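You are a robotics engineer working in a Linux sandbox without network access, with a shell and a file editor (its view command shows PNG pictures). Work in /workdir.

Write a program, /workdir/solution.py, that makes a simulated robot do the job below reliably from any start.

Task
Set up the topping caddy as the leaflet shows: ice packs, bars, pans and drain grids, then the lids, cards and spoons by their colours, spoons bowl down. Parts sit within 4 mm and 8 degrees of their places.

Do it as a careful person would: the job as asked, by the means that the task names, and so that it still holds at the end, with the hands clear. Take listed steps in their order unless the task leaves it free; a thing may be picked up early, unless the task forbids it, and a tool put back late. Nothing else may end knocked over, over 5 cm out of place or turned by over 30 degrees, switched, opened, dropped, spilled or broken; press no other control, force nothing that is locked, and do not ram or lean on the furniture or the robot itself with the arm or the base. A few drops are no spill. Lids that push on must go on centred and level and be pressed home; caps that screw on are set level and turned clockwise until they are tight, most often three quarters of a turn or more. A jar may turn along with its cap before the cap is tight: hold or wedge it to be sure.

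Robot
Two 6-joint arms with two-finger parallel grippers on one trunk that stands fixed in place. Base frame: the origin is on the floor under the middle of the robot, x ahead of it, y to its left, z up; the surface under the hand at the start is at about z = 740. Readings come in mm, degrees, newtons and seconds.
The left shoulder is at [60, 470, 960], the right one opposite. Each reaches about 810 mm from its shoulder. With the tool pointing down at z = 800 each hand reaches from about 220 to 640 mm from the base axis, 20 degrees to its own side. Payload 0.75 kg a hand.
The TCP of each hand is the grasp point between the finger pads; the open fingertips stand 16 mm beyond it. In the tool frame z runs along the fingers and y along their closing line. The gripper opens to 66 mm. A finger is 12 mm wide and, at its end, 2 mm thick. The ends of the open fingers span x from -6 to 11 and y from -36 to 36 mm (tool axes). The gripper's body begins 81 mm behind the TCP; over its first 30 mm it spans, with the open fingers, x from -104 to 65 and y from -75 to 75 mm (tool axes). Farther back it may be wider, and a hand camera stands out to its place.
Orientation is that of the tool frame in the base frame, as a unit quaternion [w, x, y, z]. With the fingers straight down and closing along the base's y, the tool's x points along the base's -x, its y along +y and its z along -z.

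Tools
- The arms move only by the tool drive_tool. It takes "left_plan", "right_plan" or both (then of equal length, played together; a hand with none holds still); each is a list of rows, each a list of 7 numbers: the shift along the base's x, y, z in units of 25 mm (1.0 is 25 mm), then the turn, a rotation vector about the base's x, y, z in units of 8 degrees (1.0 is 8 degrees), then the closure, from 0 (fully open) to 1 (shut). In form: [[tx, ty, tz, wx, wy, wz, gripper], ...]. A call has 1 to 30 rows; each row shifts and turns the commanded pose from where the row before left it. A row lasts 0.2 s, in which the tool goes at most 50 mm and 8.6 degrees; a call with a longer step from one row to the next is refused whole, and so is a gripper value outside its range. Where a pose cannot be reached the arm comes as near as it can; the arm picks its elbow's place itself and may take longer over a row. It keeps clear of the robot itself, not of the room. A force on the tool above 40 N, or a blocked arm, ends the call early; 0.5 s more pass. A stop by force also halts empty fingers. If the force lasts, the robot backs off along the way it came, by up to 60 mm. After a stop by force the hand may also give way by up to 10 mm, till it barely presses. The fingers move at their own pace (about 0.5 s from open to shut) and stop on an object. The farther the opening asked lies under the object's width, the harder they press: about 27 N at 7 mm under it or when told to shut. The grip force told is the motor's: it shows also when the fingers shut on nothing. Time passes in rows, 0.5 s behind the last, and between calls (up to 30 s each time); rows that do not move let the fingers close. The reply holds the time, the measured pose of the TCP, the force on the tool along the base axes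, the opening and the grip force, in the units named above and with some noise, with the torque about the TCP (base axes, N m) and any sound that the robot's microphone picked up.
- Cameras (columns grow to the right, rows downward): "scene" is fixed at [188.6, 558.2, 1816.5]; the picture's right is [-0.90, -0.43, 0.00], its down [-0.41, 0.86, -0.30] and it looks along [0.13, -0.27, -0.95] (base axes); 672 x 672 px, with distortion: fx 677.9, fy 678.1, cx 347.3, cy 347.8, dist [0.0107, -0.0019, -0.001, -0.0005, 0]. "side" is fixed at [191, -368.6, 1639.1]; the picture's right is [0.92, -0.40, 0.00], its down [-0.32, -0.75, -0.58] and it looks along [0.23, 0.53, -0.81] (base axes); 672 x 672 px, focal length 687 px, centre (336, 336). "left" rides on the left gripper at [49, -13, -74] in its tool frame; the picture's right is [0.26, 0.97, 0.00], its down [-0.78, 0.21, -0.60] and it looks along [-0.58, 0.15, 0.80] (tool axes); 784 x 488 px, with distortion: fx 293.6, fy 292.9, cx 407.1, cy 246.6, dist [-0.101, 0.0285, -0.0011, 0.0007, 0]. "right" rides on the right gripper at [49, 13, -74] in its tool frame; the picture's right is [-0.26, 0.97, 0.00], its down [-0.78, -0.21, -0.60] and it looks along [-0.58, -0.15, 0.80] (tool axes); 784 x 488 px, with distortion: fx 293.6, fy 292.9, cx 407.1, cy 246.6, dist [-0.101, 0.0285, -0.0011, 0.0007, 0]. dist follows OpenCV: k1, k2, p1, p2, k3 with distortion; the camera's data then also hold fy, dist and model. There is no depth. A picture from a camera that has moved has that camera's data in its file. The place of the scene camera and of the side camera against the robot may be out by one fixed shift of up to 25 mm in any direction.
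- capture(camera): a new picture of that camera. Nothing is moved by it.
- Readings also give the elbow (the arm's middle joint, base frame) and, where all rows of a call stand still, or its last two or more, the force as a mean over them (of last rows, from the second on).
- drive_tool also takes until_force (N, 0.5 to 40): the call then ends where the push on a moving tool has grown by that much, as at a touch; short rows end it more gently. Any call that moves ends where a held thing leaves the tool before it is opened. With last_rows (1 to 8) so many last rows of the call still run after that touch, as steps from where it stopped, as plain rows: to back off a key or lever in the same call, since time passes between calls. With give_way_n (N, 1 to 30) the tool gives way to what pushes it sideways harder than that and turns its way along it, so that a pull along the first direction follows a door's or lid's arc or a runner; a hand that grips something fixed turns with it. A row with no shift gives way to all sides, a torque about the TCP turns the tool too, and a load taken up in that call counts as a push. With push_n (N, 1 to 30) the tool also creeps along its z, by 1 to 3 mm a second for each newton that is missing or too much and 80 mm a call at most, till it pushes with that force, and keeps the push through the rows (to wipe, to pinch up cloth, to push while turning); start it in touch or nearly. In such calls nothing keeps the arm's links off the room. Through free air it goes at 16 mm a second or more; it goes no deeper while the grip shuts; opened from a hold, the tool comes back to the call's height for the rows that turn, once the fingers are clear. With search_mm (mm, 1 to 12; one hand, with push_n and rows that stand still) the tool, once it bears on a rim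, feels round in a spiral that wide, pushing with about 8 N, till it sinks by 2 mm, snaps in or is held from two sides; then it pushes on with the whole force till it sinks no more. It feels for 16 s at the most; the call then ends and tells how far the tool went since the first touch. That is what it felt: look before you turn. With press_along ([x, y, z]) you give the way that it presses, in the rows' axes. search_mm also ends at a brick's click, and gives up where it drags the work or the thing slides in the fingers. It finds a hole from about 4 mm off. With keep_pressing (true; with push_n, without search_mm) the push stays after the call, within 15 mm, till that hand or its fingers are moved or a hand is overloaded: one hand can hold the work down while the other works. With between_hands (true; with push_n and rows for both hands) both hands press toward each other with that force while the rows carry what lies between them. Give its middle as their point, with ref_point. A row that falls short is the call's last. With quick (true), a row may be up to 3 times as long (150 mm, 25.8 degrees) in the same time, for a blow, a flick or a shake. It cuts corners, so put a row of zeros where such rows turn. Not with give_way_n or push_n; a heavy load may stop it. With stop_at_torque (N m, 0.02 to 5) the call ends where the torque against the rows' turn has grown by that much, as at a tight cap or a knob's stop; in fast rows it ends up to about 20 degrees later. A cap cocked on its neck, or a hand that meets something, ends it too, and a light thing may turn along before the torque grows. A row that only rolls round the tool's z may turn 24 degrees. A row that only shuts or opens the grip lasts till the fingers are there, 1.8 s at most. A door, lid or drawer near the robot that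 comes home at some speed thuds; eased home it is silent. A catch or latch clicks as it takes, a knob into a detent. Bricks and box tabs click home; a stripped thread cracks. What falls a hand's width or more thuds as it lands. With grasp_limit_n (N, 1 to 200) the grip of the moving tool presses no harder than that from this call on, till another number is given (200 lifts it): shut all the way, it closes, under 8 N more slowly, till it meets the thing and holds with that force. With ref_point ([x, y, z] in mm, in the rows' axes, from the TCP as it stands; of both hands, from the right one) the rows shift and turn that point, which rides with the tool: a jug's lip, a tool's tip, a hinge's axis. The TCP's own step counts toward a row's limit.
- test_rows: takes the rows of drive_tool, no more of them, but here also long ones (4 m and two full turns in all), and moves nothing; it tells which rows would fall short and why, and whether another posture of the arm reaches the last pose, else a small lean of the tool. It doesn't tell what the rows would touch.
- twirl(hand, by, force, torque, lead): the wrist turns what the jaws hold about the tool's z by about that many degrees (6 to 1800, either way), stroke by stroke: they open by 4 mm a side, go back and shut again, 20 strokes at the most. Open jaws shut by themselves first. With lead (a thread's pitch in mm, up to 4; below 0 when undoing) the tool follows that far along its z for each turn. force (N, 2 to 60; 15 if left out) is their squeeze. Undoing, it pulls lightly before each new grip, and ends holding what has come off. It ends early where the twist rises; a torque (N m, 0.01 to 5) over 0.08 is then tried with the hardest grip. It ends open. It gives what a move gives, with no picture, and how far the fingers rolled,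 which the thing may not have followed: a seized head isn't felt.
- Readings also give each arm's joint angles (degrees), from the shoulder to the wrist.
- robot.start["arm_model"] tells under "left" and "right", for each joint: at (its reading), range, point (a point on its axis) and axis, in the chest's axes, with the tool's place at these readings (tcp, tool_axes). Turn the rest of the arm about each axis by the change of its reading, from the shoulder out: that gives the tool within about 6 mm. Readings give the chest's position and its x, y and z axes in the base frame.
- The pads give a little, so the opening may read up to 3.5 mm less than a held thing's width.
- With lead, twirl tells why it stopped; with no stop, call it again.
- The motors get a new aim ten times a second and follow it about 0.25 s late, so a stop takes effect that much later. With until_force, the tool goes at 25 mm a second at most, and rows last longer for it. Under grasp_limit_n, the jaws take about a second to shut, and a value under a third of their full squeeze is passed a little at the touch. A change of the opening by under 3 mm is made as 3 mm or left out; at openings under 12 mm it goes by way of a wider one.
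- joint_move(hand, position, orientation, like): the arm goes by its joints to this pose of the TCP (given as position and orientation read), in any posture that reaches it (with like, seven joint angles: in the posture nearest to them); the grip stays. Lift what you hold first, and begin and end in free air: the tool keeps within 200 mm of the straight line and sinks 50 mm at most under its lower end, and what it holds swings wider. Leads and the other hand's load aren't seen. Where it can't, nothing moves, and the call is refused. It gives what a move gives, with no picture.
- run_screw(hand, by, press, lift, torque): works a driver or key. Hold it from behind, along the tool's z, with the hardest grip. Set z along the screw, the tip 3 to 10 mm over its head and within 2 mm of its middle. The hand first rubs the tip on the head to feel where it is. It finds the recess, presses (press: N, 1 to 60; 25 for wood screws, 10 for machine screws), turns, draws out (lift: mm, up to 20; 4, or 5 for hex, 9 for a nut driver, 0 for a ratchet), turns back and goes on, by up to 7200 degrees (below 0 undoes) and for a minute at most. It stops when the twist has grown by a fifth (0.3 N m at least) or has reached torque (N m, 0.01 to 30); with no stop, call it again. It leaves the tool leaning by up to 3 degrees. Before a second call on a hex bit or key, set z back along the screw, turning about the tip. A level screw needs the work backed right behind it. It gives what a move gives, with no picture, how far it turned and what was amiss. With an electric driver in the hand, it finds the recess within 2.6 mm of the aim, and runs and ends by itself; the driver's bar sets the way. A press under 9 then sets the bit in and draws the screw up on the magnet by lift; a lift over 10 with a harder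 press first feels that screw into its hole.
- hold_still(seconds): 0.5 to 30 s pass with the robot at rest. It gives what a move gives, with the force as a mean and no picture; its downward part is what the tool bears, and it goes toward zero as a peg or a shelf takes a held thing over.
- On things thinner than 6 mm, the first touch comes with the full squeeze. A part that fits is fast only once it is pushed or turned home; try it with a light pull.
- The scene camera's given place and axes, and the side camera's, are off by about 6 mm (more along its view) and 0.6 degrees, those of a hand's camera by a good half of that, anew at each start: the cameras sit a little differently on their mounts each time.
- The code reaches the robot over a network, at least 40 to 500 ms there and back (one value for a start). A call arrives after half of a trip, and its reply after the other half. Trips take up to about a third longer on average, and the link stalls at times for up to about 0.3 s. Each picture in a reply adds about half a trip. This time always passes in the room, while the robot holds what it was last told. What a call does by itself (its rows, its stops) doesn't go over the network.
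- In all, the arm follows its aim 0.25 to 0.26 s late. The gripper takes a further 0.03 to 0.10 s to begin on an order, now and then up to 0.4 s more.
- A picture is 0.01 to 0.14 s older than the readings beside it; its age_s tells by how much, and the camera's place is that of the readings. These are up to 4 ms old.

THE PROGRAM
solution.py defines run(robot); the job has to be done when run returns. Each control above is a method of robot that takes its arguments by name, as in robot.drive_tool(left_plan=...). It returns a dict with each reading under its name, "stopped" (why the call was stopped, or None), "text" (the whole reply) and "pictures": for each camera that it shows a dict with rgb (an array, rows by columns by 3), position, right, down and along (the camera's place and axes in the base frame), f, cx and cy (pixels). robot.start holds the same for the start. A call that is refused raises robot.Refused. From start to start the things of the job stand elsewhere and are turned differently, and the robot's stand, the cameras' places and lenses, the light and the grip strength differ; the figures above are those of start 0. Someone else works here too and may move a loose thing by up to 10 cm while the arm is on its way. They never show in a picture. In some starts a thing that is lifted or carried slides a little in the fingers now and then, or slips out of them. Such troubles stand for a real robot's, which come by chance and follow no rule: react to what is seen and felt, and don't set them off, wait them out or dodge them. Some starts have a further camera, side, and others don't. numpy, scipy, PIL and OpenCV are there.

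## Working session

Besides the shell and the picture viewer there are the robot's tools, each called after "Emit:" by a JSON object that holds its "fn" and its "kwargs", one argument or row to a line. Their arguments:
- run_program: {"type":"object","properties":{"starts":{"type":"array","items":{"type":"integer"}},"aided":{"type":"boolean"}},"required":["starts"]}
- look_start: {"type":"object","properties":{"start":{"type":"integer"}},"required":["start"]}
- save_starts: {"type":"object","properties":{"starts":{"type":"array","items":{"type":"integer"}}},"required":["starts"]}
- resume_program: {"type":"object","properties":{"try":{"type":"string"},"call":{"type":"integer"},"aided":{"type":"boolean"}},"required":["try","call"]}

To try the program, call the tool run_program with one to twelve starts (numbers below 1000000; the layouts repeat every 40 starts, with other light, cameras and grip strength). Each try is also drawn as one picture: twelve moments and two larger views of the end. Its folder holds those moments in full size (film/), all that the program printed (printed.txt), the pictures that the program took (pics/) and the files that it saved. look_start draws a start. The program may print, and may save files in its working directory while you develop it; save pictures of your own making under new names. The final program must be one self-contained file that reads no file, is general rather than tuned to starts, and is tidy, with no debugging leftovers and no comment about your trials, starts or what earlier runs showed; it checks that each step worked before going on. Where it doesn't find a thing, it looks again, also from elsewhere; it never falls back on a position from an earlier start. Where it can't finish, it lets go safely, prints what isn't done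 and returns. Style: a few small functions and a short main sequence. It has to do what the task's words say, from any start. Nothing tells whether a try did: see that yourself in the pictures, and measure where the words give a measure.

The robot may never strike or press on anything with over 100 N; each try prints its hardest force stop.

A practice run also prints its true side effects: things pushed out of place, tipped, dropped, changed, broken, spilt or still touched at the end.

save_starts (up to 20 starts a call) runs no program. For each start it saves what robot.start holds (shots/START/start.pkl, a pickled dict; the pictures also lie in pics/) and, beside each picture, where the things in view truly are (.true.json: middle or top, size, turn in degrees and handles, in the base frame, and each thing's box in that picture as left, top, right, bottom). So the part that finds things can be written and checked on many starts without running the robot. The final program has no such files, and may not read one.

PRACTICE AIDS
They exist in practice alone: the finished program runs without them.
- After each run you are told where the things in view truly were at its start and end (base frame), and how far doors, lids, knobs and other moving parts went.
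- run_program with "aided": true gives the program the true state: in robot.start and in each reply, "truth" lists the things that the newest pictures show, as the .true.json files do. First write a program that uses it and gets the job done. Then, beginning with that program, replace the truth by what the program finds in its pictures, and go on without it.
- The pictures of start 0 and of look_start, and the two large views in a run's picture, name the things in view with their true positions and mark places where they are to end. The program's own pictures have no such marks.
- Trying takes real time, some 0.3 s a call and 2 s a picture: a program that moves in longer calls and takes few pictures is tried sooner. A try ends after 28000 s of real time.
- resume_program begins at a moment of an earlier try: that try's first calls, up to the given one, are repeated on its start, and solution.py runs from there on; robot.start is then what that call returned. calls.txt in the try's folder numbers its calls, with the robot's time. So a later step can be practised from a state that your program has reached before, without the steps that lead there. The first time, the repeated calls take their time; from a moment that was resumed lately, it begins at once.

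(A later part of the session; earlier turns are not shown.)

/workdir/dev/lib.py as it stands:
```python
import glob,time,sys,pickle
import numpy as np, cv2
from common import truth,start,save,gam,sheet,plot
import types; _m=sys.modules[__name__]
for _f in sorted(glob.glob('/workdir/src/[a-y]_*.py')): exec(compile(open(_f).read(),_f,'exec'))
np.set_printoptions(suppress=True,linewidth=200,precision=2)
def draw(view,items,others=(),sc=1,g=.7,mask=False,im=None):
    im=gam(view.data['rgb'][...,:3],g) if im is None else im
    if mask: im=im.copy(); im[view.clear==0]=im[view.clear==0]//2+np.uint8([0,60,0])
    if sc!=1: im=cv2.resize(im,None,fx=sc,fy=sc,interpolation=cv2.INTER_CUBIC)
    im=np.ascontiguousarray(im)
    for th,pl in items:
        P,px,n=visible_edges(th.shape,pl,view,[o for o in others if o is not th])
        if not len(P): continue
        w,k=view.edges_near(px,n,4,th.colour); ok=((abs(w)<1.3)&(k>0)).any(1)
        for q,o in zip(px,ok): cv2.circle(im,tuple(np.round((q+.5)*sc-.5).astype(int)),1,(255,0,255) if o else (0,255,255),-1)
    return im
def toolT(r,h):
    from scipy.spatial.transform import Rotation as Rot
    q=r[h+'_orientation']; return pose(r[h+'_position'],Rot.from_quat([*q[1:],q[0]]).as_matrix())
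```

```bash
cd /workdir; cat src/f_plan.py src/g_find.py
```

```text
# ---------------------------------------------------------------- grasps and places

@dataclass(eq=False)
class Grasp:
    held: np.ndarray            # the tool in the thing's axes once the jaws have squared it up
    width: float
    cost: float = 0.0
    tools: np.ndarray = None    # the tool, more or less askew, as the fingers shut
    skews: np.ndarray = None    # what each of these costs

    @property
    def opening(self):
        return min(self.width + 11, FULL_GAP)


def grasps(pinches, width, shifts=(0,), most_lean=40, rolls=(0,), twists=(0,)):
    """Ways to pinch a thing. A pinch has z along the fingers and y along their closing line.

    Shifts go toward the camera's side, so that it sees the thing's end; the first is the best.
    """
    skews = list(itertools.product(rolls, twists))
    turns = np.array([turned(z=twist) @ turned(x=roll) for roll, twist in skews])
    found, costs = [], (np.array(skews) ** 2).sum(1) / 50
    for pinch, flip, shift, lean in itertools.product(pinches, (0, 180), shifts, range(-most_lean, most_lean + 1, 5)):
        middle, tip = pinch @ turned(z=flip) @ pose((shift, 0, 0)), turned(y=lean) @ invert(PAD)
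        cost = (lean / 25) ** 2 + abs(shift - shifts[0]) / 15
        found.append(Grasp(middle @ tip, width, cost, middle @ turns @ tip, costs))
    return found


def across_x(*point):
    return pose(point, (0, 0, 90)) @ DOWN


def across_y(*point):
    return pose(point) @ DOWN


SOME = (0, -6, 6, -12, 12)
GRASPS = {
    ICE: grasps([across_x(0, 0, 12)], 50, (6, -12, 22, -30, 34), 45, SOME, (0, -10, 10, -20, 20)),
    BAR: grasps([across_x(0, 0, 8.5)], 12, (18, 5, 30, 42, 54), 40),
    PAN: grasps([across_y(0, side * 56.15, 47.3) for side in (-1, 1)], 2.7, (0,), 30, SOME),
    GRID: grasps([across_y(0, 0, 19)], 5, (0,), 35, SOME, (0, -10, 10)),
    LID: grasps([across_x(0, 0, 21)], 12, (11, 0, -11), 50, SOME),
    CARD: grasps([across_y(0, 0, 30)], 3, (0, -15, 15), 55, (*SOME, -18, 18)),
    SPOON: grasps([across_x(0, -5, 6.5)], 12, (0,), 35)}
SPOON_END = pose((0, 50, 5), (90, 0, 0))
END_GRASPS = grasps([SPOON_END], 5, most_lean=65) + grasps([SPOON_END @ turned(z=90)], 12, most_lean=65)


@dataclass(eq=False)
class Goal:
    """Where a thing is let go of. It gets there down a way of some depth."""
    place: np.ndarray
    depth: float = 5.0
    way: np.ndarray = field(default_factory=UP.copy)
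    cost: float = 0.0


@dataclass(eq=False)
class Slot:
    """A place in the caddy, and the thing that has been chosen for it."""
    shape: Shape
    lane: float
    seat: np.ndarray
    depth: float
    colour: str = None
    pan: "Slot" = None      # the slot of the pan that it goes in or on
    thing: Thing = None

    def place(self, table):
        return table.caddy.place @ pose((self.lane, 0, 0)) @ self.seat

    def error(self, table):
        """How far the middle of the thing is from its place, and how it is turned."""
        middle, place = pose(self.shape.bounds.mean(0)), self.place(table)
        return min((offset(place @ middle, self.thing.place @ turned(z=turn) @ middle) for turn in self.shape.turns),
                   key=lambda error: abs(error[5]))

    def goals(self, table):
        """The ways in. A card keeps its words to the front, and may go in leaning."""
        place = self.place(table)
        if self.pan and self.pan.thing:
            place = place @ from_twist(self.pan.error(table) * (1, 1, 0, 0, 0, 1) * (1 if self.shape is LID else 0.6))
        if self.shape is not CARD:
            return [Goal(place @ turned(z=turn), self.depth) for turn in self.shape.turns]
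        leaning = [(place @ pose((0, 0, 8 + high / 2), (lean, 0, 0)) @ pose((0, 0, high / 2 - 8)), high, lean)
                   for lean, high in ((0, 0), (6, 0), (-6, 0), (12, 8), (-12, 8), (17, 10), (-17, 10))]
        return [Goal(goal, self.depth - high, goal[:3, 2], abs(lean) / 4) for goal, high, lean in leaning]


def all_slots():
    """The leaflet's steps, in their order."""
    upright = pose((0, 74.1, 74.5), (90, 0, 0)) @ pose((0, 0, -4.5))
    pans = [Slot(PAN, lane, pose((0, 0, 34)), 36) for lane in LANES.values()]
    return [[Slot(ICE, lane, pose((0, 0, 12)), 58, "blue") for lane in (-50, 50)],
            [Slot(BAR, lane, pose((0, 0, 58)), 12) for lane in (-38, 38)],
            pans,
            [Slot(GRID, pan.lane, pose((0, 0, 37)), 47, None, pan) for pan in pans],
            [Slot(LID, pan.lane, pose((0, 0, 76)), 8, colour, pan) for colour, pan in zip(LANES, pans)],
            [Slot(CARD, lane, pose((0, -96.1, 12)), 14, colour) for colour, lane in LANES.items()],
            [Slot(SPOON, lane, upright, 58, colour) for colour, lane in LANES.items()]]


def resting_places(table, thing):
    """Poses where a thing would lie level and firm, clear of all that stands higher."""
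    relief, half = table.relief(but=thing), thing.shape.bounds[1, :2]
    highest, firm = cv2.dilate(relief, np.ones((9, 9), np.uint8)), cv2.erode(relief, np.ones((4, 4), np.uint8))
    floor = level_grid(np.c_[-half, half + 1], 0, 3).reshape(-1, 3)
    angles = np.radians(np.arange(0, 360, 45))
    sides = (floor[:, :2] / half) @ [np.cos(angles), np.sin(angles)] > 0.45
    middles, area, places = level_grid(table.extent(), 0, 10).reshape(-1, 3), table.extent(), []
    for yaw in range(0, 180, 15):
        points = middles[:, None] + carry(turned(z=yaw), floor)
        top = heights_at(highest, points).max(1)
        rests = ((heights_at(firm, points) > top[:, None] - 1.2) @ sides).all(1) & (points[..., 0] > area[0, 0]).all(1)
        places += [pose((x, y, z), (0, 0, yaw + turn)) for (x, y, _), z in zip(middles[rests], top[rests])
                   for turn in (0, 180) if z < TABLE + 90 and (x < area[0, 1] - 60)]
    return np.array(places).reshape(-1, 4, 4)


# ---------------------------------------------------------------- planning

@dataclass(eq=False)
class Offer:
    """An arm with a grasp, what it costs so far, and where it is to be used."""
    cost: float
    arm: Arm = None
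    grasp: Grasp = None
    tool: np.ndarray = None     # the tool in the thing's axes as the fingers shut
    goal: Goal = None


def cheapest(offers):
    return min(offers, key=lambda offer: offer.cost, default=Offer(np.inf))


def possible(offers):
    return sorted((offer for offer in offers if np.isfinite(offer.cost)), key=lambda offer: offer.cost)


def tool_costs(relief, arm, tools, opening, lift):
    """What tool poses cost an arm that must also rise by lift and back away from them."""
    costs = strain(arm.joints_for(np.array([tools, raised(tools, lift), backed(tools, 55)]))).max(0)
    reached = np.isfinite(costs)
    room = clearance(relief, tools[reached], hand_points(opening))
    costs[reached] += np.where(room < 0.5, np.inf, 2 / (abs(room) + 0.5))
    return costs


def ways_to_take(table, arms, thing):
    relief, offers = table.relief(), []
    for arm, grasp in itertools.product(arms, GRASPS[thing.shape]):
        costs = tool_costs(relief, arm, thing.place @ grasp.tools, grasp.opening, 20) + grasp.skews
        whim = RANDOM.uniform(0, thing.setbacks)
        offers.append(Offer(costs.min() + grasp.cost + whim, arm, grasp, grasp.tools[costs.argmin()]))
    return possible(offers)


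def ways_to_seat(table, slot, offers):
    goals, thing, seated = slot.goals(table), slot.thing, []
    before, thing.place = thing.place, slot.place(table)
    relief, thing.place = table.relief(but=thing if thing.shape is CARD else None), before
    for offer in offers:
        tools = np.array([goal.place @ offer.grasp.held for goal in goals])
        costs = tool_costs(relief, offer.arm, tools, offer.grasp.opening, slot.depth + 10)
        costs += [goal.cost for goal in goals]
        seated.append(replace(offer, cost=offer.cost + costs.min(), goal=goals[costs.argmin()]))
    return possible(seated)


def relay(table, thing, givers, takers):
    """The best way to put a thing down where a hand that can seat it may take it."""
    places, relief = resting_places(table, thing), table.relief(but=thing)
    near = [np.min([np.linalg.norm(places[:, :2, 3] - offer.arm.shoulder[:2], axis=1) for offer in offers], 0)
            for offers in (givers, takers)]
    places = places[np.maximum(*near) < 720]
    places = places[RANDOM.permutation(len(places))[:500]]
    if not len(places):
        return Offer(np.inf)
    give, take = (np.array([offer.cost + tool_costs(relief, offer.arm, places @ offer.grasp.held, offer.grasp.opening, 20)
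                            for offer in offers]) for offers in (givers, takers))
    costs = give.min(0) + take.min(0) + 0.7 * (places[:, 2, 3] > TRAY_FLOOR + 2)
    best = costs.argmin()
    return replace(givers[give[:, best].argmin()], cost=costs[best], goal=Goal(places[best]))


def hands_apart(first, second):
    """How near two grippers come to each other on one thing."""
    a, b = (carry(grasp.held, hand_points(grasp.opening + 10))[::2] for grasp in (first, second))
    return np.sqrt(((a[:, None] - b) ** 2).sum(2).min())


@functools.cache
def meeting_places():
    turns = np.array([turned(z=yaw) @ turned(y=tilt) @ turned(z=spin) @ turned(x=90)
                      for yaw in range(0, 360, 20) for tilt in (10, 30, 50, 70, 90) for spin in range(0, 360, 20)])
    return np.vstack([pose((x, y, TABLE + z)) @ turns for x in (330, 400, 470) for y in (-90, 0) for z in (110, 150, 200)])


def meeting(table, giver, taker):
    """Where one hand can hold out a thing for the other."""
    if giver.arm is taker.arm or hands_apart(giver.grasp, taker.grasp) < 25:
        return Offer(np.inf)
    relief, places = table.relief(15), meeting_places()
    costs = giver.cost + taker.cost + (places[:, 2, 3] - TABLE) / 100
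    for offer in (giver, taker):
        reached = np.isfinite(costs)
        tools = places[reached] @ offer.grasp.held
        points = hand_points(30, Thing(SPOON, place=invert(offer.grasp.held)))[::3]
        costs[reached] += strain(offer.arm.joints_for(np.array([tools, backed(tools, 90)]))).max(0)
        reached = np.isfinite(costs)
        costs[reached] += np.where(clearance(relief, places[reached] @ offer.grasp.held, points) > 25, 0, np.inf)
    return replace(giver, cost=costs.min(), goal=Goal(places[costs.argmin()]))


def plan(table, arms, slot, givers):
    """How a thing goes on toward its slot: the way it goes, the offer, and who takes it over."""
    direct = cheapest(ways_to_seat(table, slot, givers) if slot.shape is not SPOON or slot.thing.place is None else [])
    if direct.cost < 6 or not givers or slot.shape is CARD:
        return "seat", direct, None
    options = END_GRASPS if slot.shape is SPOON else GRASPS[slot.shape]
    takers = ways_to_seat(table, slot, [Offer(grasp.cost, arm, grasp, grasp.held) for arm in arms for grasp in options])
    if slot.shape is SPOON:
        pairs = itertools.product(givers[:4], [taker for taker in takers if taker.arm is not givers[0].arm][:4])
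        offer, taker = min(((meeting(table, *pair), pair[1]) for pair in pairs),
                           key=lambda pair: pair[0].cost, default=(Offer(np.inf), None))
        return ("seat", direct, None) if direct.cost < offer.cost + 3 else ("hand over", offer, taker)
    offer = relay(table, slot.thing, givers, takers) if takers else Offer(np.inf)
    return ("seat", direct, None) if direct.cost < offer.cost + 3 else ("put down", offer, None)


# ---------------------------------------------------------------- finding things

BETWEEN_TRAYS = ((330, 680), (-100, 400))
CADDY_VIEWS = {    # distance, lean, roll and spin
    "left": [(300, 15, 0, 0), (220, 0, 15, -60), (200, -10, -15, -130), (210, 30, -15, 60), (220, 30, 15, 130)],
    "right": [(330, 20, 0, 0), (300, 35, 15, 50), (300, 20, -15, -50), (300, 45, 0, -120)]}
TRAYS_FROM_CADDY = {"left": (0, 305, 0), "right": (0, -310, 0)}    # roughly
LANDMARKS = {"left": {LID: 3, PAN: 3}, "right": {ICE: 2, GRID: 3}}
SMALL_PARTS = {"left": {CARD: 3}, "right": {SPOON: 3, BAR: 2}}
GROUNDS = {BAR: (TRAY_FLOOR + 6, TABLE), SPOON: (TRAY_FLOOR + 4,)}


def around(point, reach):
    return np.array(point[:2])[:, None] + (-reach, reach)


def best_fit(fits):
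    return max(fits, key=lambda found: found.support, default=Fit(None))


def spot_caddy(table, view, reach=70):
    """Finds the caddy in a view that may be some degrees off."""
    caddy = table.caddy
    area = BETWEEN_TRAYS if caddy.place is None else around(caddy.place[:3, 3], reach)
    return best_fit(fit(caddy, [view], guess @ turned(z=turn), (6, 6, 12, 4, 4, 4))
                    for _, guess in search(caddy, [view], area, TABLE, 3) for turn in (0, 180))


def calibrate(table, arms):
    """Looks at the caddy in many postures, to learn its place and the arms' joint errors."""
    sightings = []
    for arm in arms:
        for way in CADDY_VIEWS[arm.side] * 2:
            if sum(sighting.arm is arm for sighting in sightings) == len(CADDY_VIEWS[arm.side]):
                break
            middle = np.mean(BETWEEN_TRAYS, 1) if table.caddy.place is None else table.caddy.place[:2, 3]
            view = look_toward(table, arm, np.r_[middle, TABLE + 35], *way)
            found = spot_caddy(table, view)
            if found.support > 0.72:
                sightings.append(Sighting(arm, view, table.caddy, TABLE, found))
                table.caddy.place = found.place
                solve_errors(arms, sightings)
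        park(table, arm)
        if sum(sighting.arm is arm for sighting in sightings) < 2:
            raise Trouble(f"the {arm.side} hand does not find the caddy")
    return sightings


def best_views(views, thing):
    """The three views that show the most of a thing, and from nearest by."""
    points = carry(thing.place, corners(thing.shape.bounds))

    def worth(view):
        return (view.shows(view.pixels(points)).mean() + 0.1) / np.linalg.norm(view.place[:3, 3] - points.mean(0))
    return sorted(views, key=worth)[-3:]


def is_free(table, thing):
    """Whether no other part is known to be where a thing is thought to be."""
    def heights(thing):
        return np.sort(carry(thing.place, corners(thing.shape.bounds))[:, 2])[[0, -1]]

    def shares_room(other):
        top = TABLE + 9 if other.shape is CADDY else heights(other)[1]
        return min(high, top) > max(low, heights(other)[0]) + 2 and overlap(thing, other) > 0.3

    low, high = heights(thing)
    return not any(shares_room(other) for other in table.placed() if other.shape in (*GRASPS, CADDY))


def find(table, things, views, area, grounds=None):
    """Searches an area for like things, and places as many of them as it is sure of."""
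    shape, colour, found = things[0].shape, things[0].colour, []
    spread = (3, 4, 6, 8, 4, 3) if shape is BAR else (3, 3, 3, 3, 3, 3)
    for ground in grounds or GROUNDS.get(shape, [TRAY_FLOOR]):
        guesses = [Thing(shape, colour, guess) for _, guess in search(things[0], views, area, ground, 30)]
        guesses = [thing for thing in guesses if is_free(table, thing)][:len(things) + (6 if shape is BAR else 3)]
        found += [fit(thing, best_views(views, thing), thing.place, spread, table.placed()) for thing in guesses]
    waiting = list(things)
    for result in sorted(found, key=lambda result: result.count * (0.5 - result.support)):
        if waiting and result.support > 0.55 and is_free(table, Thing(shape, colour, result.place)):
            waiting.pop().place = result.place


def find_stock(table, stock, views, area):
    """Adds the parts of some kinds to the table, found or not."""
    added = []
    for shape, count in stock.items():
        colours = {ICE: ["blue"], LID: LANES, CARD: LANES, SPOON: LANES}.get(shape, [None])
        for colour in colours:
            things = [Thing(shape, colour) for _ in range(count // len(colours))]
            table.things += things
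            find(table, things, views, area)
            added += things
    return [thing for thing in added if thing.place is not None]


def find_tray(table, views, area):
    tray = Thing(TRAY)
    for _, guess in search(tray, views, area, TABLE, 1):
        tray.place = levelled(fit(tray, views, guess, (3, 3, 1, 0.3, 0.3, 2), table.placed()).place, TABLE)
        table.things.append(tray)


def add_fittings(table):
    """Adds the holders that the cards stand in and the rails that the spoons lie on."""
    trays = table.of_kind(TRAY)
    for thing in table.placed():
        if thing.shape is CARD:
            table.things.append(Thing(HOLDER, place=levelled(thing.place, TRAY_FLOOR)))
    spoons = [thing.place[:3, 3] for thing in table.placed() if thing.shape is SPOON]
    if spoons and trays:
        places = [tray.place @ turned(z=turn) for tray in trays for turn in (0, 180)]
        place = min(places, key=lambda place: np.linalg.norm(carry(place, (75, 87, 0)) - np.median(spoons, 0)))
        table.things.append(Thing(RAILS, place=place))


def look_over(table, arm, middle):
    """Takes pictures of a part of the table about as large as a tray."""
    spots = ((-115, -1), (0, -1), (100, -1), (100, 1), (0, 1), (-115, 1))
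    return [look_toward(table, arm, middle + (x, 60 * side, 0), 225, 5, -12 * side, (20 if x else -20) * side) for x, side in spots]


def take_stock(table, arms, arm, views, sightings):
    """Finds an arm's tray and parts. The large parts also tell more about the joint errors."""
    area = around(table.caddy.place[:3, 3] + TRAYS_FROM_CADDY[arm.side], 210)
    for thing in find_stock(table, LANDMARKS[arm.side], views, area):
        for view in best_views(views, thing):
            found = fit(thing, [view], thing.place, (3, 3, 3, 1, 1, 1), table.placed(thing))
            if found.support > 0.65:
                sightings.append(Sighting(arm, view, thing, TRAY_FLOOR, found))
    solve_errors(arms, sightings)
    views = [view.seen_from(arm.tool(view.joints) @ arm.mount) for view in views]
    find_tray(table, views, area)
    find_stock(table, SMALL_PARTS[arm.side], views, area)


def survey(table, arms):
    """Finds the caddy, the trays and all the parts."""
    sightings = calibrate(table, arms)
    for arm in arms:
        views = look_over(table, arm, table.caddy.place[:3, 3] + TRAYS_FROM_CADDY[arm.side])
        park(table, arm)
        take_stock(table, arms, arm, views, sightings)
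    add_fittings(table)


# ---------------------------------------------------------------- looking closely

def middle_of(thing):
    return thing.place @ pose(thing.shape.bounds.mean(0))


def doubt(table, thing, views):
    """How unsure of a thing's pose some views would leave us."""
    gains = np.vstack([edge_gains(view, *visible_edges(thing.shape, thing.place, view, table.placed(thing)),
                                  middle_of(thing), thing) for view in views])
    variances = np.diag(np.linalg.inv(gains.T @ gains / 10 + np.diag([0.05] * 6 + [BLOOM ** -2])))
    return variances[:3].sum() + 0.3 * variances[3:6].sum()


def best_viewpoint(table, arm, things, other_eyes, distance=170):
    """The posture whose view of some things adds most to the views from other camera poses."""
    target, blank = np.mean([middle_of(thing)[:3, 3] for thing in things], 0), arm.view(arm.lens)
    like = other_eyes[-1] @ invert(arm.mount) if other_eyes else arm.tool()

    def worth(joints, cost):
        views = [blank.seen_from(eye) for eye in (*other_eyes, arm.tool(joints) @ arm.mount)]
        return np.log(sum(doubt(table, thing, views) for thing in things)) + 0.15 * cost

    options = list(zip(*viewpoints(table, arm, target, distance, like)))[:40]
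    return min(options, key=lambda option: worth(*option))[0]


def refit(table, thing, views):
    """Corrects a thing's place, by much only if the views clearly say so; or gives it up for lost."""
    near, far = (fit(thing, views, thing.place, spread, table.placed(thing), middle_of(thing))
                 for spread in ((2, 2, 1.2, 1.5, 1.5, 2.5), (6, 6, 7, 11, 11, 8)))
    found = far if far.support > near.support + 0.06 else near
    thing.near, thing.place = middle_of(thing)[:3, 3], found.place if found.support > 0.5 else None
    if thing.place is None:
        raise Trouble(f"the {thing} is not where it was")


def sight_caddy(table, arm, view):
    """Corrects the caddy's place to where a view has it; tells whether it is seen there."""
    others = table.placed(table.caddy)
    if arm.load:
        others.append(Thing(arm.load.shape, place=arm.tool() @ arm.load.place))
    found = fit(table.caddy, [view], levelled(table.caddy.place, TABLE), (2.5, 2.5, 1, 0.3, 0.3, 1), others)
    if found.support > 0.5:
        table.move_caddy(found.place)
    return found.support > 0.5


def seek_caddy(table, arm):
    """Looks for the caddy from farther away."""
    for way in CADDY_VIEWS[arm.side]:
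        view = look_toward(table, arm, carry(table.caddy.place, (0, 0, 35)), 320, *way[1:])
        found = spot_caddy(table, view, 130)
        if found.support > 0.5:
            return table.move_caddy(levelled(found.place, TABLE))
    raise Trouble("the caddy is not to be found")


def inspect(table, arm, things, distance=170):
    """Measures how things sit in the caddy: from where the camera is, and from another side."""
    views = []
    for view in (arm.look(), None):
        view = view or look_from(table, arm, best_viewpoint(table, arm, things, [views[0].place], distance))
        before = table.caddy.place
        sight_caddy(table, arm, view)
        views = [old.seen_from(table.caddy.place @ invert(before) @ old.place) for old in views] + [view]
    for thing in things:
        refit(table, thing, views)


def nearest_arm(arms, point):
    return min(arms, key=lambda arm: np.linalg.norm(arm.shoulder - point))


def seek(table, arms, thing):
    """Looks for a lost thing: around where it was, and then over the whole table."""
    if thing.near is not None:
        arm = nearest_arm(arms, thing.near)
        clear_way(table, arms, arm)
        views = [look_toward(table, arm, thing.near, 230, 10, roll, -2 * roll) for roll in (0, 18, -18)]
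        find(table, [thing], views, around(thing.near, 130))
    for arm in arms:
        if thing.place is None:
            clear_way(table, arms, arm)
            find(table, [thing], look_over(table, arm), SURVEYS[arm.side][2])
    if thing.place is None:
        raise Trouble(f"the {thing} is not to be found")


def clear_way(table, arms, working):
    for arm in arms:
        if arm is not working:
            park(table, arm)
```

```bash
cd /workdir; cat src/h_hands.py src/i_job.py; cat dev/x_log.py dev/x_guard.py dev/x_lim.py dev/build.py dev/q4.py dev/ds.py
```

```text
# ---------------------------------------------------------------- handling things

def sight_load(arm, view):
    """Corrects how the load sits in the fingers; tells whether it is seen there."""
    load, views = arm.load, [view.seen_from(arm.mount)]
    near = fit(load, views, load.taken, (1.2, 0.4, 0.7, 0.8, 2.5, 0.8), frame=PAD)
    far = fit(load, views, load.place, (6, 0.6, 5, 1.5, 14, 1.5), frame=PAD)
    if max(near.support, far.support) < 0.6:
        far = best_fit(fit(load, views, PAD @ turned(y=turn) @ invert(PAD) @ load.place, (10, 1.5, 8, 5, 10, 5), frame=PAD)
                       for turn in range(-60, 61, 20))
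    if far.support > max(near.support + 0.1, 0.5):
        load.place = load.taken = far.place
    elif near.support > 0.45:
        load.place = near.place
    return max(near.support, far.support) > 0.45


def stand_off(table, tool):
    """A pose behind a grasp where the open hand is clear and can look."""
    relief, points = table.relief(), hand_points(FULL_GAP)
    for distance in (55, 75, 95, 120):
        if clearance(relief, backed(tool, distance), points) > 10:
            break
    return backed(tool, distance)


def close_on(arm, thing, place, offer):
    """Brings the fingers round a thing, and shuts them."""
    tool, pads = place @ offer.tool, PAD[None, :3, 3]
    arm.settle(backed(tool, 20), pads, tool[:3, 2], 0.7, first=offer.grasp.opening)
    arm.creep(tool, 10)
    if max(arm.miss(tool, pads, tool[:3, 2])) > 3.5:
        arm.slide(backed(tool, 40))
        raise Trouble(f"the fingers met something at the {thing}")
    taken = invert(offer.grasp.held @ from_twist(offset(tool, arm.tool()) * (1, 0, 1, 0, 1, 0)))
    arm.grip(0)
    arm.load = Load(thing.shape, thing.colour, taken, thing=thing, taken=taken, width=offer.grasp.width)


def let_go(table, arm):
    """Opens the fingers and backs away."""
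    tool, load, arm.load = arm.tool(), arm.load, None
    load.thing.place = tool @ load.place
    arm.grip(min(load.width + 11, FULL_GAP))
    arm.creep(backed(tool, 20), 8)
    arm.slide(stand_off(table, tool), then=FULL_GAP)


def pick(table, thing, offer):
    """Looks at a thing from two sides and lifts it, unless it lies otherwise than was planned for."""
    arm, before = offer.arm, thing.place
    behind = arm.nearest_joints(stand_off(table, thing.place @ offer.tool))
    aside = best_viewpoint(table, arm, [thing], [arm.tool(behind) @ arm.mount])
    views = [look_from(table, arm, joints) for joints in (aside, behind)]
    refit(table, thing, views)
    found = fit(thing, views[1:], thing.place, (0.6, 0.6, 0.3, 0.3, 0.3, 0.5), table.placed(thing), middle_of(thing))
    if found.support < 0.4:
        raise Trouble(f"the {thing} is not seen from close by")
    if abs(offset(before, found.place)).max() > 5:
        return
    close_on(arm, thing, found.place, offer)
    thing.place, tool = None, arm.tool()
    arm.creep(raised(tool, 30), 12)
    if not sight_load(arm, arm.look()):
        arm.creep(tool)
        let_go(table, arm)
        raise Trouble(f"the {thing} did not come along")


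def tool_over(arm, goal, height, aside=(0, 0, 0)):
    """The tool's pose with its load some way up from a goal."""
    return pose(goal.way * height + aside) @ goal.place @ invert(arm.load.place)


def height_over(arm, goal):
    """By how much the load's highest corner is still short of a goal."""
    points = corners(arm.load.shape.bounds)
    return ((carry(arm.tool() @ arm.load.place, points) - carry(goal.place, points)) @ goal.way).max()


def hover(table, arm, goal):
    """Carries the load to above its goal and looks at it."""
    before = arm.load.place
    view = look_from(table, arm, arm.nearest_joints(tool_over(arm, goal, goal.depth + 22)))
    sight_load(arm, view)
    if abs(offset(before, arm.load.place)).max() > 6:
        raise Trouble(f"the {arm.load} has slid in the fingers")
    return view


def lower(arm, goal, aside=(0, 0, 0)):
    """Lowers the load to its goal in short steps; tells whether it got there."""
    points = carry(arm.load.place, corners(arm.load.shape.bounds))
    arm.settle(tool_over(arm, goal, goal.depth + 3, aside), points, -goal.way, 0.5)
    home, heights = tool_over(arm, goal, 0, aside), [*np.arange(goal.depth - 8, 5, -14), -1.5]
    for height in heights:
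        arm.creep(pose(goal.way * height) @ home)
        if height in (heights[0], heights[-1]):
            sight_load(arm, arm.look())
        if height_over(arm, goal) > max(height, 0) + 4:
            return False
    return True


def put_down(table, offer):
    hover(table, offer.arm, offer.goal)
    lower(offer.arm, offer.goal)
    let_go(table, offer.arm)


def seat(table, slot, offer):
    """Puts the load into its slot, trying again a little to each side where it catches."""
    arm = offer.arm
    if not sight_caddy(table, arm, hover(table, arm, offer.goal)):
        seek_caddy(table, arm)
        raise Trouble("the caddy was not where it had been")
    goal = min(slot.goals(table), key=lambda goal: np.linalg.norm(offset(goal.place, offer.goal.place)))
    for aside in ((0, 0, 0), (0, 0, 0), (0, 1.3, 0), (0, -1.3, 0), (1.2, 0, 0), (-1.2, 0, 0)):
        if lower(arm, goal, table.caddy.place[:3, :3] @ aside):
            break
        arm.creep(raised(arm.tool(), max(goal.depth + 15 - height_over(arm, goal), 15)), 10)
        view = arm.look()
        sight_load(arm, view)
    else:
        raise Trouble(f"the {slot.thing} does not go in")
    let_go(table, arm)
    inspect(table, arm, [slot.pan.thing, slot.thing] if slot.shape is GRID else [slot.thing])


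def hand_over(table, offer, taking):
    """Passes the load to the other hand in the air."""
    giver, taker, thing = offer.arm, taking.arm, offer.arm.load.thing
    travel(table, taker, taker.nearest_joints(backed(offer.goal.place @ taking.tool, 90)), first=FULL_GAP)
    tool = offer.goal.place @ invert(giver.load.place)
    travel(table, giver, giver.nearest_joints(backed(tool, 60)))
    giver.slide(tool)
    sight_load(giver, giver.look())
    place = giver.tool() @ giver.load.place
    taker.slide(backed(place @ taking.tool, 45))
    found = fit(thing, [taker.look()], place, (2, 2, 2, 1.5, 1.5, 1.5), frame=place @ taking.tool @ PAD)
    close_on(taker, thing, found.place if found.support > 0.4 else place, taking)
    giver.load = None
    giver.grip(30)
    giver.slide(backed(tool, 80))
    sight_load(taker, taker.look())


# ---------------------------------------------------------------- the job

def is_filled(table, slot, slack=0.0):
    """Whether a slot's thing sits in it. A pan must sit truer, as its lid will follow it."""
    if slot.thing is None or slot.thing.place is None:
        return False
    error = slot.error(table)
    within = min((1.9 if slot.shape is PAN else 3.1) + slack, 3.8)
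    return np.linalg.norm(error[:2]) < within and np.linalg.norm(error[:3]) < 4 and np.linalg.norm(error[3:]) < 7


def choose_thing(table, slot, slots):
    """The like part, not yet used, that lies nearest to the caddy."""
    used = [other.thing for other in slots]
    spare = [thing for thing in table.of_kind(slot.shape, slot.colour) if thing not in used]
    return min(spare, key=lambda thing: np.inf if thing.place is None else
               np.linalg.norm(thing.place[:3, 3] - table.caddy.place[:3, 3]))


def advance(table, arms, slot):
    """Takes the next step toward filling a slot."""
    thing = slot.thing
    holding = [Offer(0, arm, Grasp(invert(arm.load.place), arm.load.width)) for arm in arms if arm.load]
    if not holding and thing.place is None:
        return seek(table, arms, thing)
    how, offer, taking = plan(table, arms, slot, holding or ways_to_take(table, arms, thing))
    if not np.isfinite(offer.cost):
        raise Trouble(f"there is no way to bring the {thing} to its place")
    clear_way(table, arms, offer.arm)
    if not holding:
        pick(table, thing, offer)
    elif how == "seat":
        seat(table, slot, offer)
    elif how == "hand over":
        hand_over(table, offer, taking)
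    else:
        put_down(table, offer)


def fill(table, arms, slot):
    for attempt in range(14):
        try:
            advance(table, arms, slot)
        except Trouble as trouble:
            print(trouble)
            slot.thing.setbacks += 1
        if is_filled(table, slot, 0.1 * attempt):
            return
    raise Trouble(f"the {slot.thing} is not in its place")


def run(robot):
    table, arms, steps = Table(), [Arm(robot, "left"), Arm(robot, "right")], all_slots()
    slots = [slot for step in steps for slot in step]
    try:
        for arm in arms:
            park(table, arm)
            find_mount(arm)
        calibrate(table, arms)
        survey(table, arms)
        for slot in slots:
            slot.thing = choose_thing(table, slot, slots)
            fill(table, arms, slot)
    except Trouble as trouble:
        print(trouble)
    for arm in arms:
        park(table, arm)
import pickle as _pk, time as _t, builtins as _b
np.set_printoptions(suppress=True,linewidth=200,precision=1)
_LOG=open('log.txt','w',buffering=1); _FITS=[]; _TRUTH={}; _S=dict(pic=0,t0=_t.time(),depth=0,time=0,table=None,arms=None,calls=0)
def _say(*a): _b.print('%4.0f %4.0f c%d'%(_t.time()-_S['t0'],_S['time'],_S['calls']),'  '*_S['depth'],*a,file=_LOG)
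def print(*a,**k):
    _b.print(*a,**k)
    if not k: _say('PRINT',*a)
def _wrap(name,show=lambda *a,**k:'',after=None):
    f=globals()[name]
    def g(*a,**k):
        _say(name,show(*a,**k)); _S['depth']+=1
        try: r=f(*a,**k)
        finally: _S['depth']-=1
        if after: _say(' ->',after(r,*a,**k))
        return r
    globals()[name]=g
_look=Arm.look
def _lk(s):
    class P:
        def capture(_,**k):
            r=robot.capture(**k); _S['truth']=r.get('truth'); return r
    robot=s.robot; s.robot=P()
    try: v=_look(s)
    finally: s.robot=robot
    _TRUTH[_S['calls']+1]=_S['truth']; v.data['call']=_S['calls']+1
    _S['pic']+=1; _S['calls']+=1; v.data['n']=_S['pic']; v.data['side']=s.side; v.data['gap']=s.gap; v.data['mount']=s.mount; v.data['joints']=s.joints; v.data['base']=v.place
    return v
Arm.look=_lk
_fit=fit
def fit(thing,views,guess,spread,others=(),frame=None):
    r=_fit(thing,views,guess,spread,others,frame); fr=guess if frame is None else frame
    _FITS.append(dict(shape=thing.shape.name,colour=thing.colour,views=[({k:x for k,x in v.data.items() if k!='rgb'},v.place) for v in views],guess=guess,spread=spread,frame=frame,
        others=[(o.shape.name,o.colour,o.place) for o in others],place=r.place,support=r.support,count=r.count,who=_sys._getframe(1).f_code.co_name))
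    if _FITS[-1]['who']=='<genexpr>': _FITS[-1]['who']=_sys._getframe(2).f_code.co_name
    if _FITS[-1]['who'] not in('find','best_fit'): _say('fit#%d'%(len(_FITS)-1),thing,'pic',[v.data.get('call') for v in views],'sup %.2f n %d'%(r.support,r.count),to_twist(invert(fr)@r.place@invert(guess)@fr))
    return r
_read=Arm.read
def _rd(s,reply):
    _read(s,reply); _S['time']=reply['time_s']; _S['reply']=reply; _S['calls']+='arm_model' not in reply
    t=reply.get('text','')
    if any(w in t for w in('sound','heard','short','reach','thud','click','left the')): _say('TEXT',' '.join(l for l in t.splitlines() if any(w in l for w in('sound','heard','short','reach','thud','click','left the')))[:300])
Arm.read=_rd
_drive=Arm.drive; _MOVES=[]
def _dr(s,aims,openings):
    q0=s.joints.copy()
    try: _drive(s,aims,openings)
    finally: _MOVES.append(dict(side=s.side,q0=q0,c=s.inverse(np.array(aims[:len(openings)])),q=s.joints.copy(),call=_S['calls'],held=s.load and s.load.shape.name,raw=_S['reply'][s.side+'_joint angles']))
Arm.drive=_dr
_play=Arm.play
def _fo(s,rows,**k):
    a=s.tool(); goal=s.tool(rows[-1]); who=_sys._getframe(1).f_code.co_name
    try: _play(s,rows,**k)
    finally:
        b=s.tool(); _say(s.side[0].upper(),who,goal[:3,3],'d %.0f'%np.linalg.norm(goal[:3,3]-a[:3,3]),'miss',b[:3,3]-goal[:3,3],to_twist(b@invert(goal))[3:],'q',s.joints.round().astype(int),'gap %.1f'%s.gap,'F',np.round(_S['reply'][s.side+'_contact_force']).astype(int))
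Arm.play=_fo
_KEY={'ice pack':'ice','bar':'pan bar','pan':'topping pan','drain grid':'grid','lid':'lid','card':'card','spoon':'spoon','caddy':'caddy'}
def _true(slot,table):
    """true offset of the nearest like thing from the slot, in the caddy's axes"""
    tr=_S.get('truth') or []; c=[t for t in tr if 'caddy' in t['name']]
    if c: _S['cad']=c[0]
    c=_S.get('cad'); ts=[t for t in tr if _KEY[slot.shape.name] in t['name']]
    if not c or not ts: return None
    yaw=min((c['yaw']+k for k in(0,180,-180,360,-360)),key=lambda y:abs(y-yaw_of(table.caddy.place)))
    C=pose((*c['centre'][:2],740),(0,0,yaw))@pose((0,7,0)); want=carry(pose((slot.lane,0,0))@slot.seat,slot.shape.bounds.mean(0))
    t=min(ts,key=lambda t:np.linalg.norm(carry(invert(C),t['centre'])-want)); e=carry(invert(C),t['centre'])-want
    return (e,'yaw',(t['yaw']-yaw+90)%180-90,'tilt',t['tilt']) if np.linalg.norm(e)<90 else None
_grip=Arm.grip
def _gr(s,o):
    a=s.tool(); _grip(s,o); _say(s.side[0].upper(),'grip',o,'gap',s.gap,'force',_S['reply'][s.side+'_finger_force'],'moved',offset(a,s.tool()))
Arm.grip=_gr
def _keep(table,arms,*a): _S['table'],_S['arms']=table,arms; return ''
_wrap('calibrate',_keep,lambda r,t,arms:(t.caddy.place[:2,3],round(yaw_of(t.caddy.place),1),[(a.error,to_twist(a.flange)) for a in arms]))
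_wrap('spot_caddy',after=lambda r,*a,**k:'%.2f'%r.support); _wrap('solve_errors',after=lambda r,*a:r)
_wrap('survey',after=lambda r,t,a:'\n'+'\n'.join('      %s %s'%(x,None if x.place is None else to_twist(x.place)) for x in t.things))
_wrap('plan',after=lambda r,*a:(r[0],r[1].arm and r[1].arm.side,round(r[1].cost,1),r[1].goal and to_twist(r[1].goal.place),'hold',r[1].grasp and to_twist(r[1].grasp.held)))
for _n in('pick','seat','put_down','hand_over','seek','let_go','close_on','inspect','seek_caddy'): _wrap(_n)
_wrap('lower',after=lambda r,arm,goal,*a:('LOWER',str(arm.load),r,round(height_over(arm,goal),1),'true',_true(_S['slot'],_S['table'])))
_fill=fill
def fill(table,arms,slot):
    _S['slot']=slot; _say('FILL',str(slot.thing),slot.lane)
    try: _fill(table,arms,slot); _say('DONE',str(slot.thing),slot.error(table),'true',_true(slot,table))
    except Trouble as t:
        if not globals().get('LOOSE',1): raise
        print('GIVE UP',t)
        for a in arms:
            if a.load: a.grip(FULL_GAP); a.lose()
_inspect=inspect
def inspect(table,*a):
    _inspect(table,*a); _say('SEEN',str(_S['slot'].thing),_S['slot'].error(table),'true',_true(_S['slot'],table))
import sys as _sys
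_run=run
def run(robot):
    try: _run(robot)
    except Exception:
        import traceback; print(traceback.format_exc())
    finally:
        _pk.dump((_FITS,_TRUTH),open('fits.pkl','wb')); _pk.dump(_MOVES,open('moves.pkl','wb')); _b.print('robot time',_S['time'])

import signal as _signal, faulthandler as _fh, time as _time, sys as _sys
cv2.setNumThreads(1)
class _Guard:
    """watchdog: ends the try if it computes too long between calls or runs too long"""
    def __init__(s,robot,total):
        s._r=robot; s._end=_time.time()+total; s.Refused=robot.Refused; s.start=robot.start; s.n=0; s.busy=0.0
        def boom(*a): raise KeyboardInterrupt('watchdog')
        try: _signal.signal(_signal.SIGALRM,boom); s._sig=True
        except ValueError: s._sig=False
        s._arm()
    def _arm(s):
        if s._sig: _signal.alarm(240)
        _fh.dump_traceback_later(300,exit=True,file=_sys.__stderr__)
    def off(s):
        if s._sig: _signal.alarm(0)
        _fh.cancel_dump_traceback_later()
    def __getattr__(s,name):
        f=getattr(s._r,name)
        def call(**k):
            if _time.time()>s._end: raise KeyboardInterrupt('total time')
            s._arm(); s.n+=1; t=_time.time(); r=f(**k); s.busy+=_time.time()-t; s._arm(); return r
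        return call
_inner=run
def run(robot):
    g=_Guard(robot,globals().get('LIMIT',2400)); t=_time.time()
    try: _inner(g)
    except KeyboardInterrupt:
        import traceback; traceback.print_exc(file=_sys.stdout)
    finally:
        g.off(); print('calls',g.n,'real %.0f s, in robot %.0f s, cpu %.0f s'%(_time.time()-t,g.busy,_time.process_time()),'alarm',g._sig)
LIMIT=2200
import glob,sys
s=''.join(open(f).read() for f in sorted(glob.glob('/workdir/src/[a-y]_*.py')))
for f in sys.argv[1:]: s+='\n\n'+open('/workdir/dev/'+f).read()
open('/workdir/solution.py','w').write(s); print(len(s.splitlines()),'lines')
from ds import *
import lib
LOG=[]
_f=lib.fit
def f(thing,views,guess,spread,others=(),frame=None):
    r=_f(thing,views,guess,spread,others,frame)
    if sys._getframe(1).f_code.co_name=='find': LOG.append((thing.shape.name,r.support,r.place))
    return r
lib.fit=f
for s in map(int,sys.argv[1:]):
    T,arms,V,D,S=load(s); t0=time.time(); sig=[]; LOG.clear()
    for a,j,ic,cert in S:
        v=object.__new__(View); v.joints=j; v.place=pose(); sig.append(Sighting(a,v,T.caddy,TABLE,Fit(ic,1,1,cert)))
    for arm in arms: take_stock(T,arms,arm,V[arm.side],sig)
    m=np.array([np.sqrt((x.misfit()**2).mean()) for x in sig])
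    print(s,compare(T,s),'%.0fs'%(time.time()-t0),'mis',np.percentile(m,[50,90]).round(1),flush=True)
    for k in ('bar','pan','drain grid'):
        ps=[x.place for x in T.things if x.shape.name==k and x.place is not None]
        print('   ',k,[round(u,2) for n,u,p in LOG if n==k and any(np.linalg.norm(p[:2,3]-q[:2,3])<4 for q in ps)],'rest',round(max([u for n,u,p in LOG if n==k and not any(np.linalg.norm(p[:2,3]-q[:2,3])<4 for q in ps)]+[0]),2),end='')
    print()
"""offline data sets: load(start) -> table, arms, views by side, truth"""
from lib import *
from worlds import world
cv2.setNumThreads(1)
class R: pass
def load(s):
    d=glob.glob(f'/workdir/runs/01[78]_start{s}')[0]; D=pickle.load(open(d+'/data.pkl','rb'))
    P=sorted([f for f in glob.glob(d+'/pics/*.png') if '/000_' not in f],key=lambda f:int(f.split('/')[-1].split('_')[0]))
    r=R(); r.start=D['start']; arms=[Arm(r,h) for h in('left','right')]; T=Table(); T.caddy.place=D['caddy']
    for a,(e,f) in zip(arms,D['errors']): a.error,a.flange=e,f
    A={a.side:a for a in arms}; V={'left':[],'right':[]}
    for v in D['views']:
        a=A[v['side']]; a.mount=v['mount']
        if v['stage']!='survey': continue
        a.joints,a.gap=v['joints'],v['gap']; V[a.side].append(a.view(dict(v['data'],rgb=cv2.imread(P[v['n']-1])[...,::-1].copy())))
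        V[a.side][-1].joints=v['joints']
    return T,arms,V,D,[(A[h],*x) for h,*x in D['sightings']]
def compare(T,s):
    W,_=world(s%40); out=[]
    for sh in(TRAY,ICE,BAR,PAN,GRID,LID,CARD,SPOON):
        es=[]
        for t in [t for t in W.things if t.shape is sh]:
            c=[x for x in T.things if x.shape is sh and x.place is not None and (x.colour==t.colour)]
            es.append(min([middle_of(x)[:3,3]-middle_of(t)[:3,3] for x in c],key=np.linalg.norm,default=np.full(3,99.)))
        es=np.array(es); out.append('%s %.0f/%.0f'%(sh.name[:4],np.linalg.norm(es[:,:2],axis=1).max(),es[abs(es[:,2]).argmax(),2]))
    return ' '.join(out)+' cad %s'%(T.caddy.place-W.caddy.place)[:2,3].round(1)
```

```bash
cd /workdir/dev; ls ../runs | tail -12; (timeout 500 python q4.py 53 54 57 58 > o1.txt 2>&1 &); timeout 500 python q4.py 61 65 69 75 > o2.txt 2>&1; sleep 5; cat o1.txt o2.txt
```

```text
017_start48
017_start49
017_start50
017_start51
018_start53
018_start54
018_start57
018_start58
018_start61
018_start65
018_start69
018_start75
53 tray 12/0 ice  4/0 bar 4/1 pan 4/0 drai 4/0 lid 4/0 card 5/3 spoo 4/3 cad [ 2.9 -0.5] 18s mis [0.6 0.9]
    bar [np.float64(0.87), np.float64(0.75), np.float64(0.72), np.float64(0.75)] rest 0.61    pan [np.float64(0.82), np.float64(0.79), np.float64(0.81)] rest 0.43    drain grid [np.float64(0.94), np.float64(0.91), np.float64(0.87)] rest 0.69
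54 tray 11/0 ice  2/0 bar 2/1 pan 3/0 drai 20/0 lid 5/0 card 6/-1 spoo 2/3 cad [0.9 1.8] 17s mis [0.6 1.1]
    bar [np.float64(0.86), np.float64(0.79), np.float64(0.8), np.float64(0.85)] rest 0.6    pan [np.float64(0.85), np.float64(0.76), np.float64(0.72)] rest 0.43    drain grid [np.float64(0.91), np.float64(0.83), np.float64(0.91)] rest 0.66
57 tray 16/0 ice  7/0 bar 7/-4 pan 5/0 drai 6/0 lid 5/0 card 6/-1 spoo 7/3 cad [3.5 3.8] 18s mis [0.4 0.8]
    bar [np.float64(0.71), np.float64(0.75), np.float64(0.81), np.float64(0.63)] rest 0.79    pan [np.float64(0.86), np.float64(0.79), np.float64(0.88)] rest 0.46    drain grid [np.float64(0.93), np.float64(0.94), np.float64(0.94)] rest 0.73
58 tray 3/0 ice  11/0 bar 13/-3 pan 7/0 drai 12/0 lid 8/0 card 6/-2 spoo 12/3 cad [-8.7 -2.8] 17s mis [0.5 1.2]
    bar [np.float64(0.81), np.float64(0.69), np.float64(0.69)] rest 0.71    pan [np.float64(0.67), np.float64(0.83), np.float64(0.71)] rest 0.59    drain grid [] rest 0.85
61 tray 10/0 ice  5/0 bar 5/4 pan 6/0 drai 7/0 lid 6/0 card 6/-1 spoo 6/2 cad [ 1.9 -3.6] 17s mis [0.5 0.9]
    bar [np.float64(0.77), np.float64(0.87), np.float64(0.84), np.float64(0.77)] rest 0.68    pan [np.float64(0.77), np.float64(0.83), np.float64(0.84)] rest 0.62    drain grid [np.float64(0.92), np.float64(0.92), np.float64(0.86)] rest 0.67
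65 tray 9/0 ice  2/0 bar 17/-2 pan 3/0 drai 1/0 lid 3/0 card 3/-1 spoo 2/2 cad [0.5 1.5] 17s mis [0.5 1.6]
    bar [np.float64(0.81), np.float64(0.63), np.float64(0.82), np.float64(0.63)] rest 0.6    pan [np.float64(0.72), np.float64(0.67), np.float64(0.64)] rest 0.43    drain grid [np.float64(0.79), np.float64(0.89), np.float64(0.83)] rest 0.72
69 tray 2/0 ice  6/0 bar 7/-1 pan 6/0 drai 8/0 lid 7/0 card 7/-2 spoo 7/2 cad [-7.4 -1.3] 18s mis [0.6 1. ]
    bar [np.float64(0.79), np.float64(0.64), np.float64(0.81), np.float64(0.7)] rest 0.66    pan [np.float64(0.62), np.float64(0.59), np.float64(0.67)] rest 0.42    drain grid [np.float64(0.92), np.float64(0.91), np.float64(0.88)] rest 0.66
75 tray 11/0 ice  3/0 bar 2/1 pan 5/0 drai 3/-2 lid 5/0 card 6/-1 spoo 3/4 cad [4.2 0.1] 18s mis [0.5 1.2]
    bar [np.float64(0.78), np.float64(0.68), np.float64(0.71), np.float64(0.5)] rest 0.98    pan [np.float64(0.93), np.float64(0.8), np.float64(0.88)] rest 0.6    drain grid [np.float64(0.93), np.float64(0.91), np.float64(0.92)] rest 0.68
```

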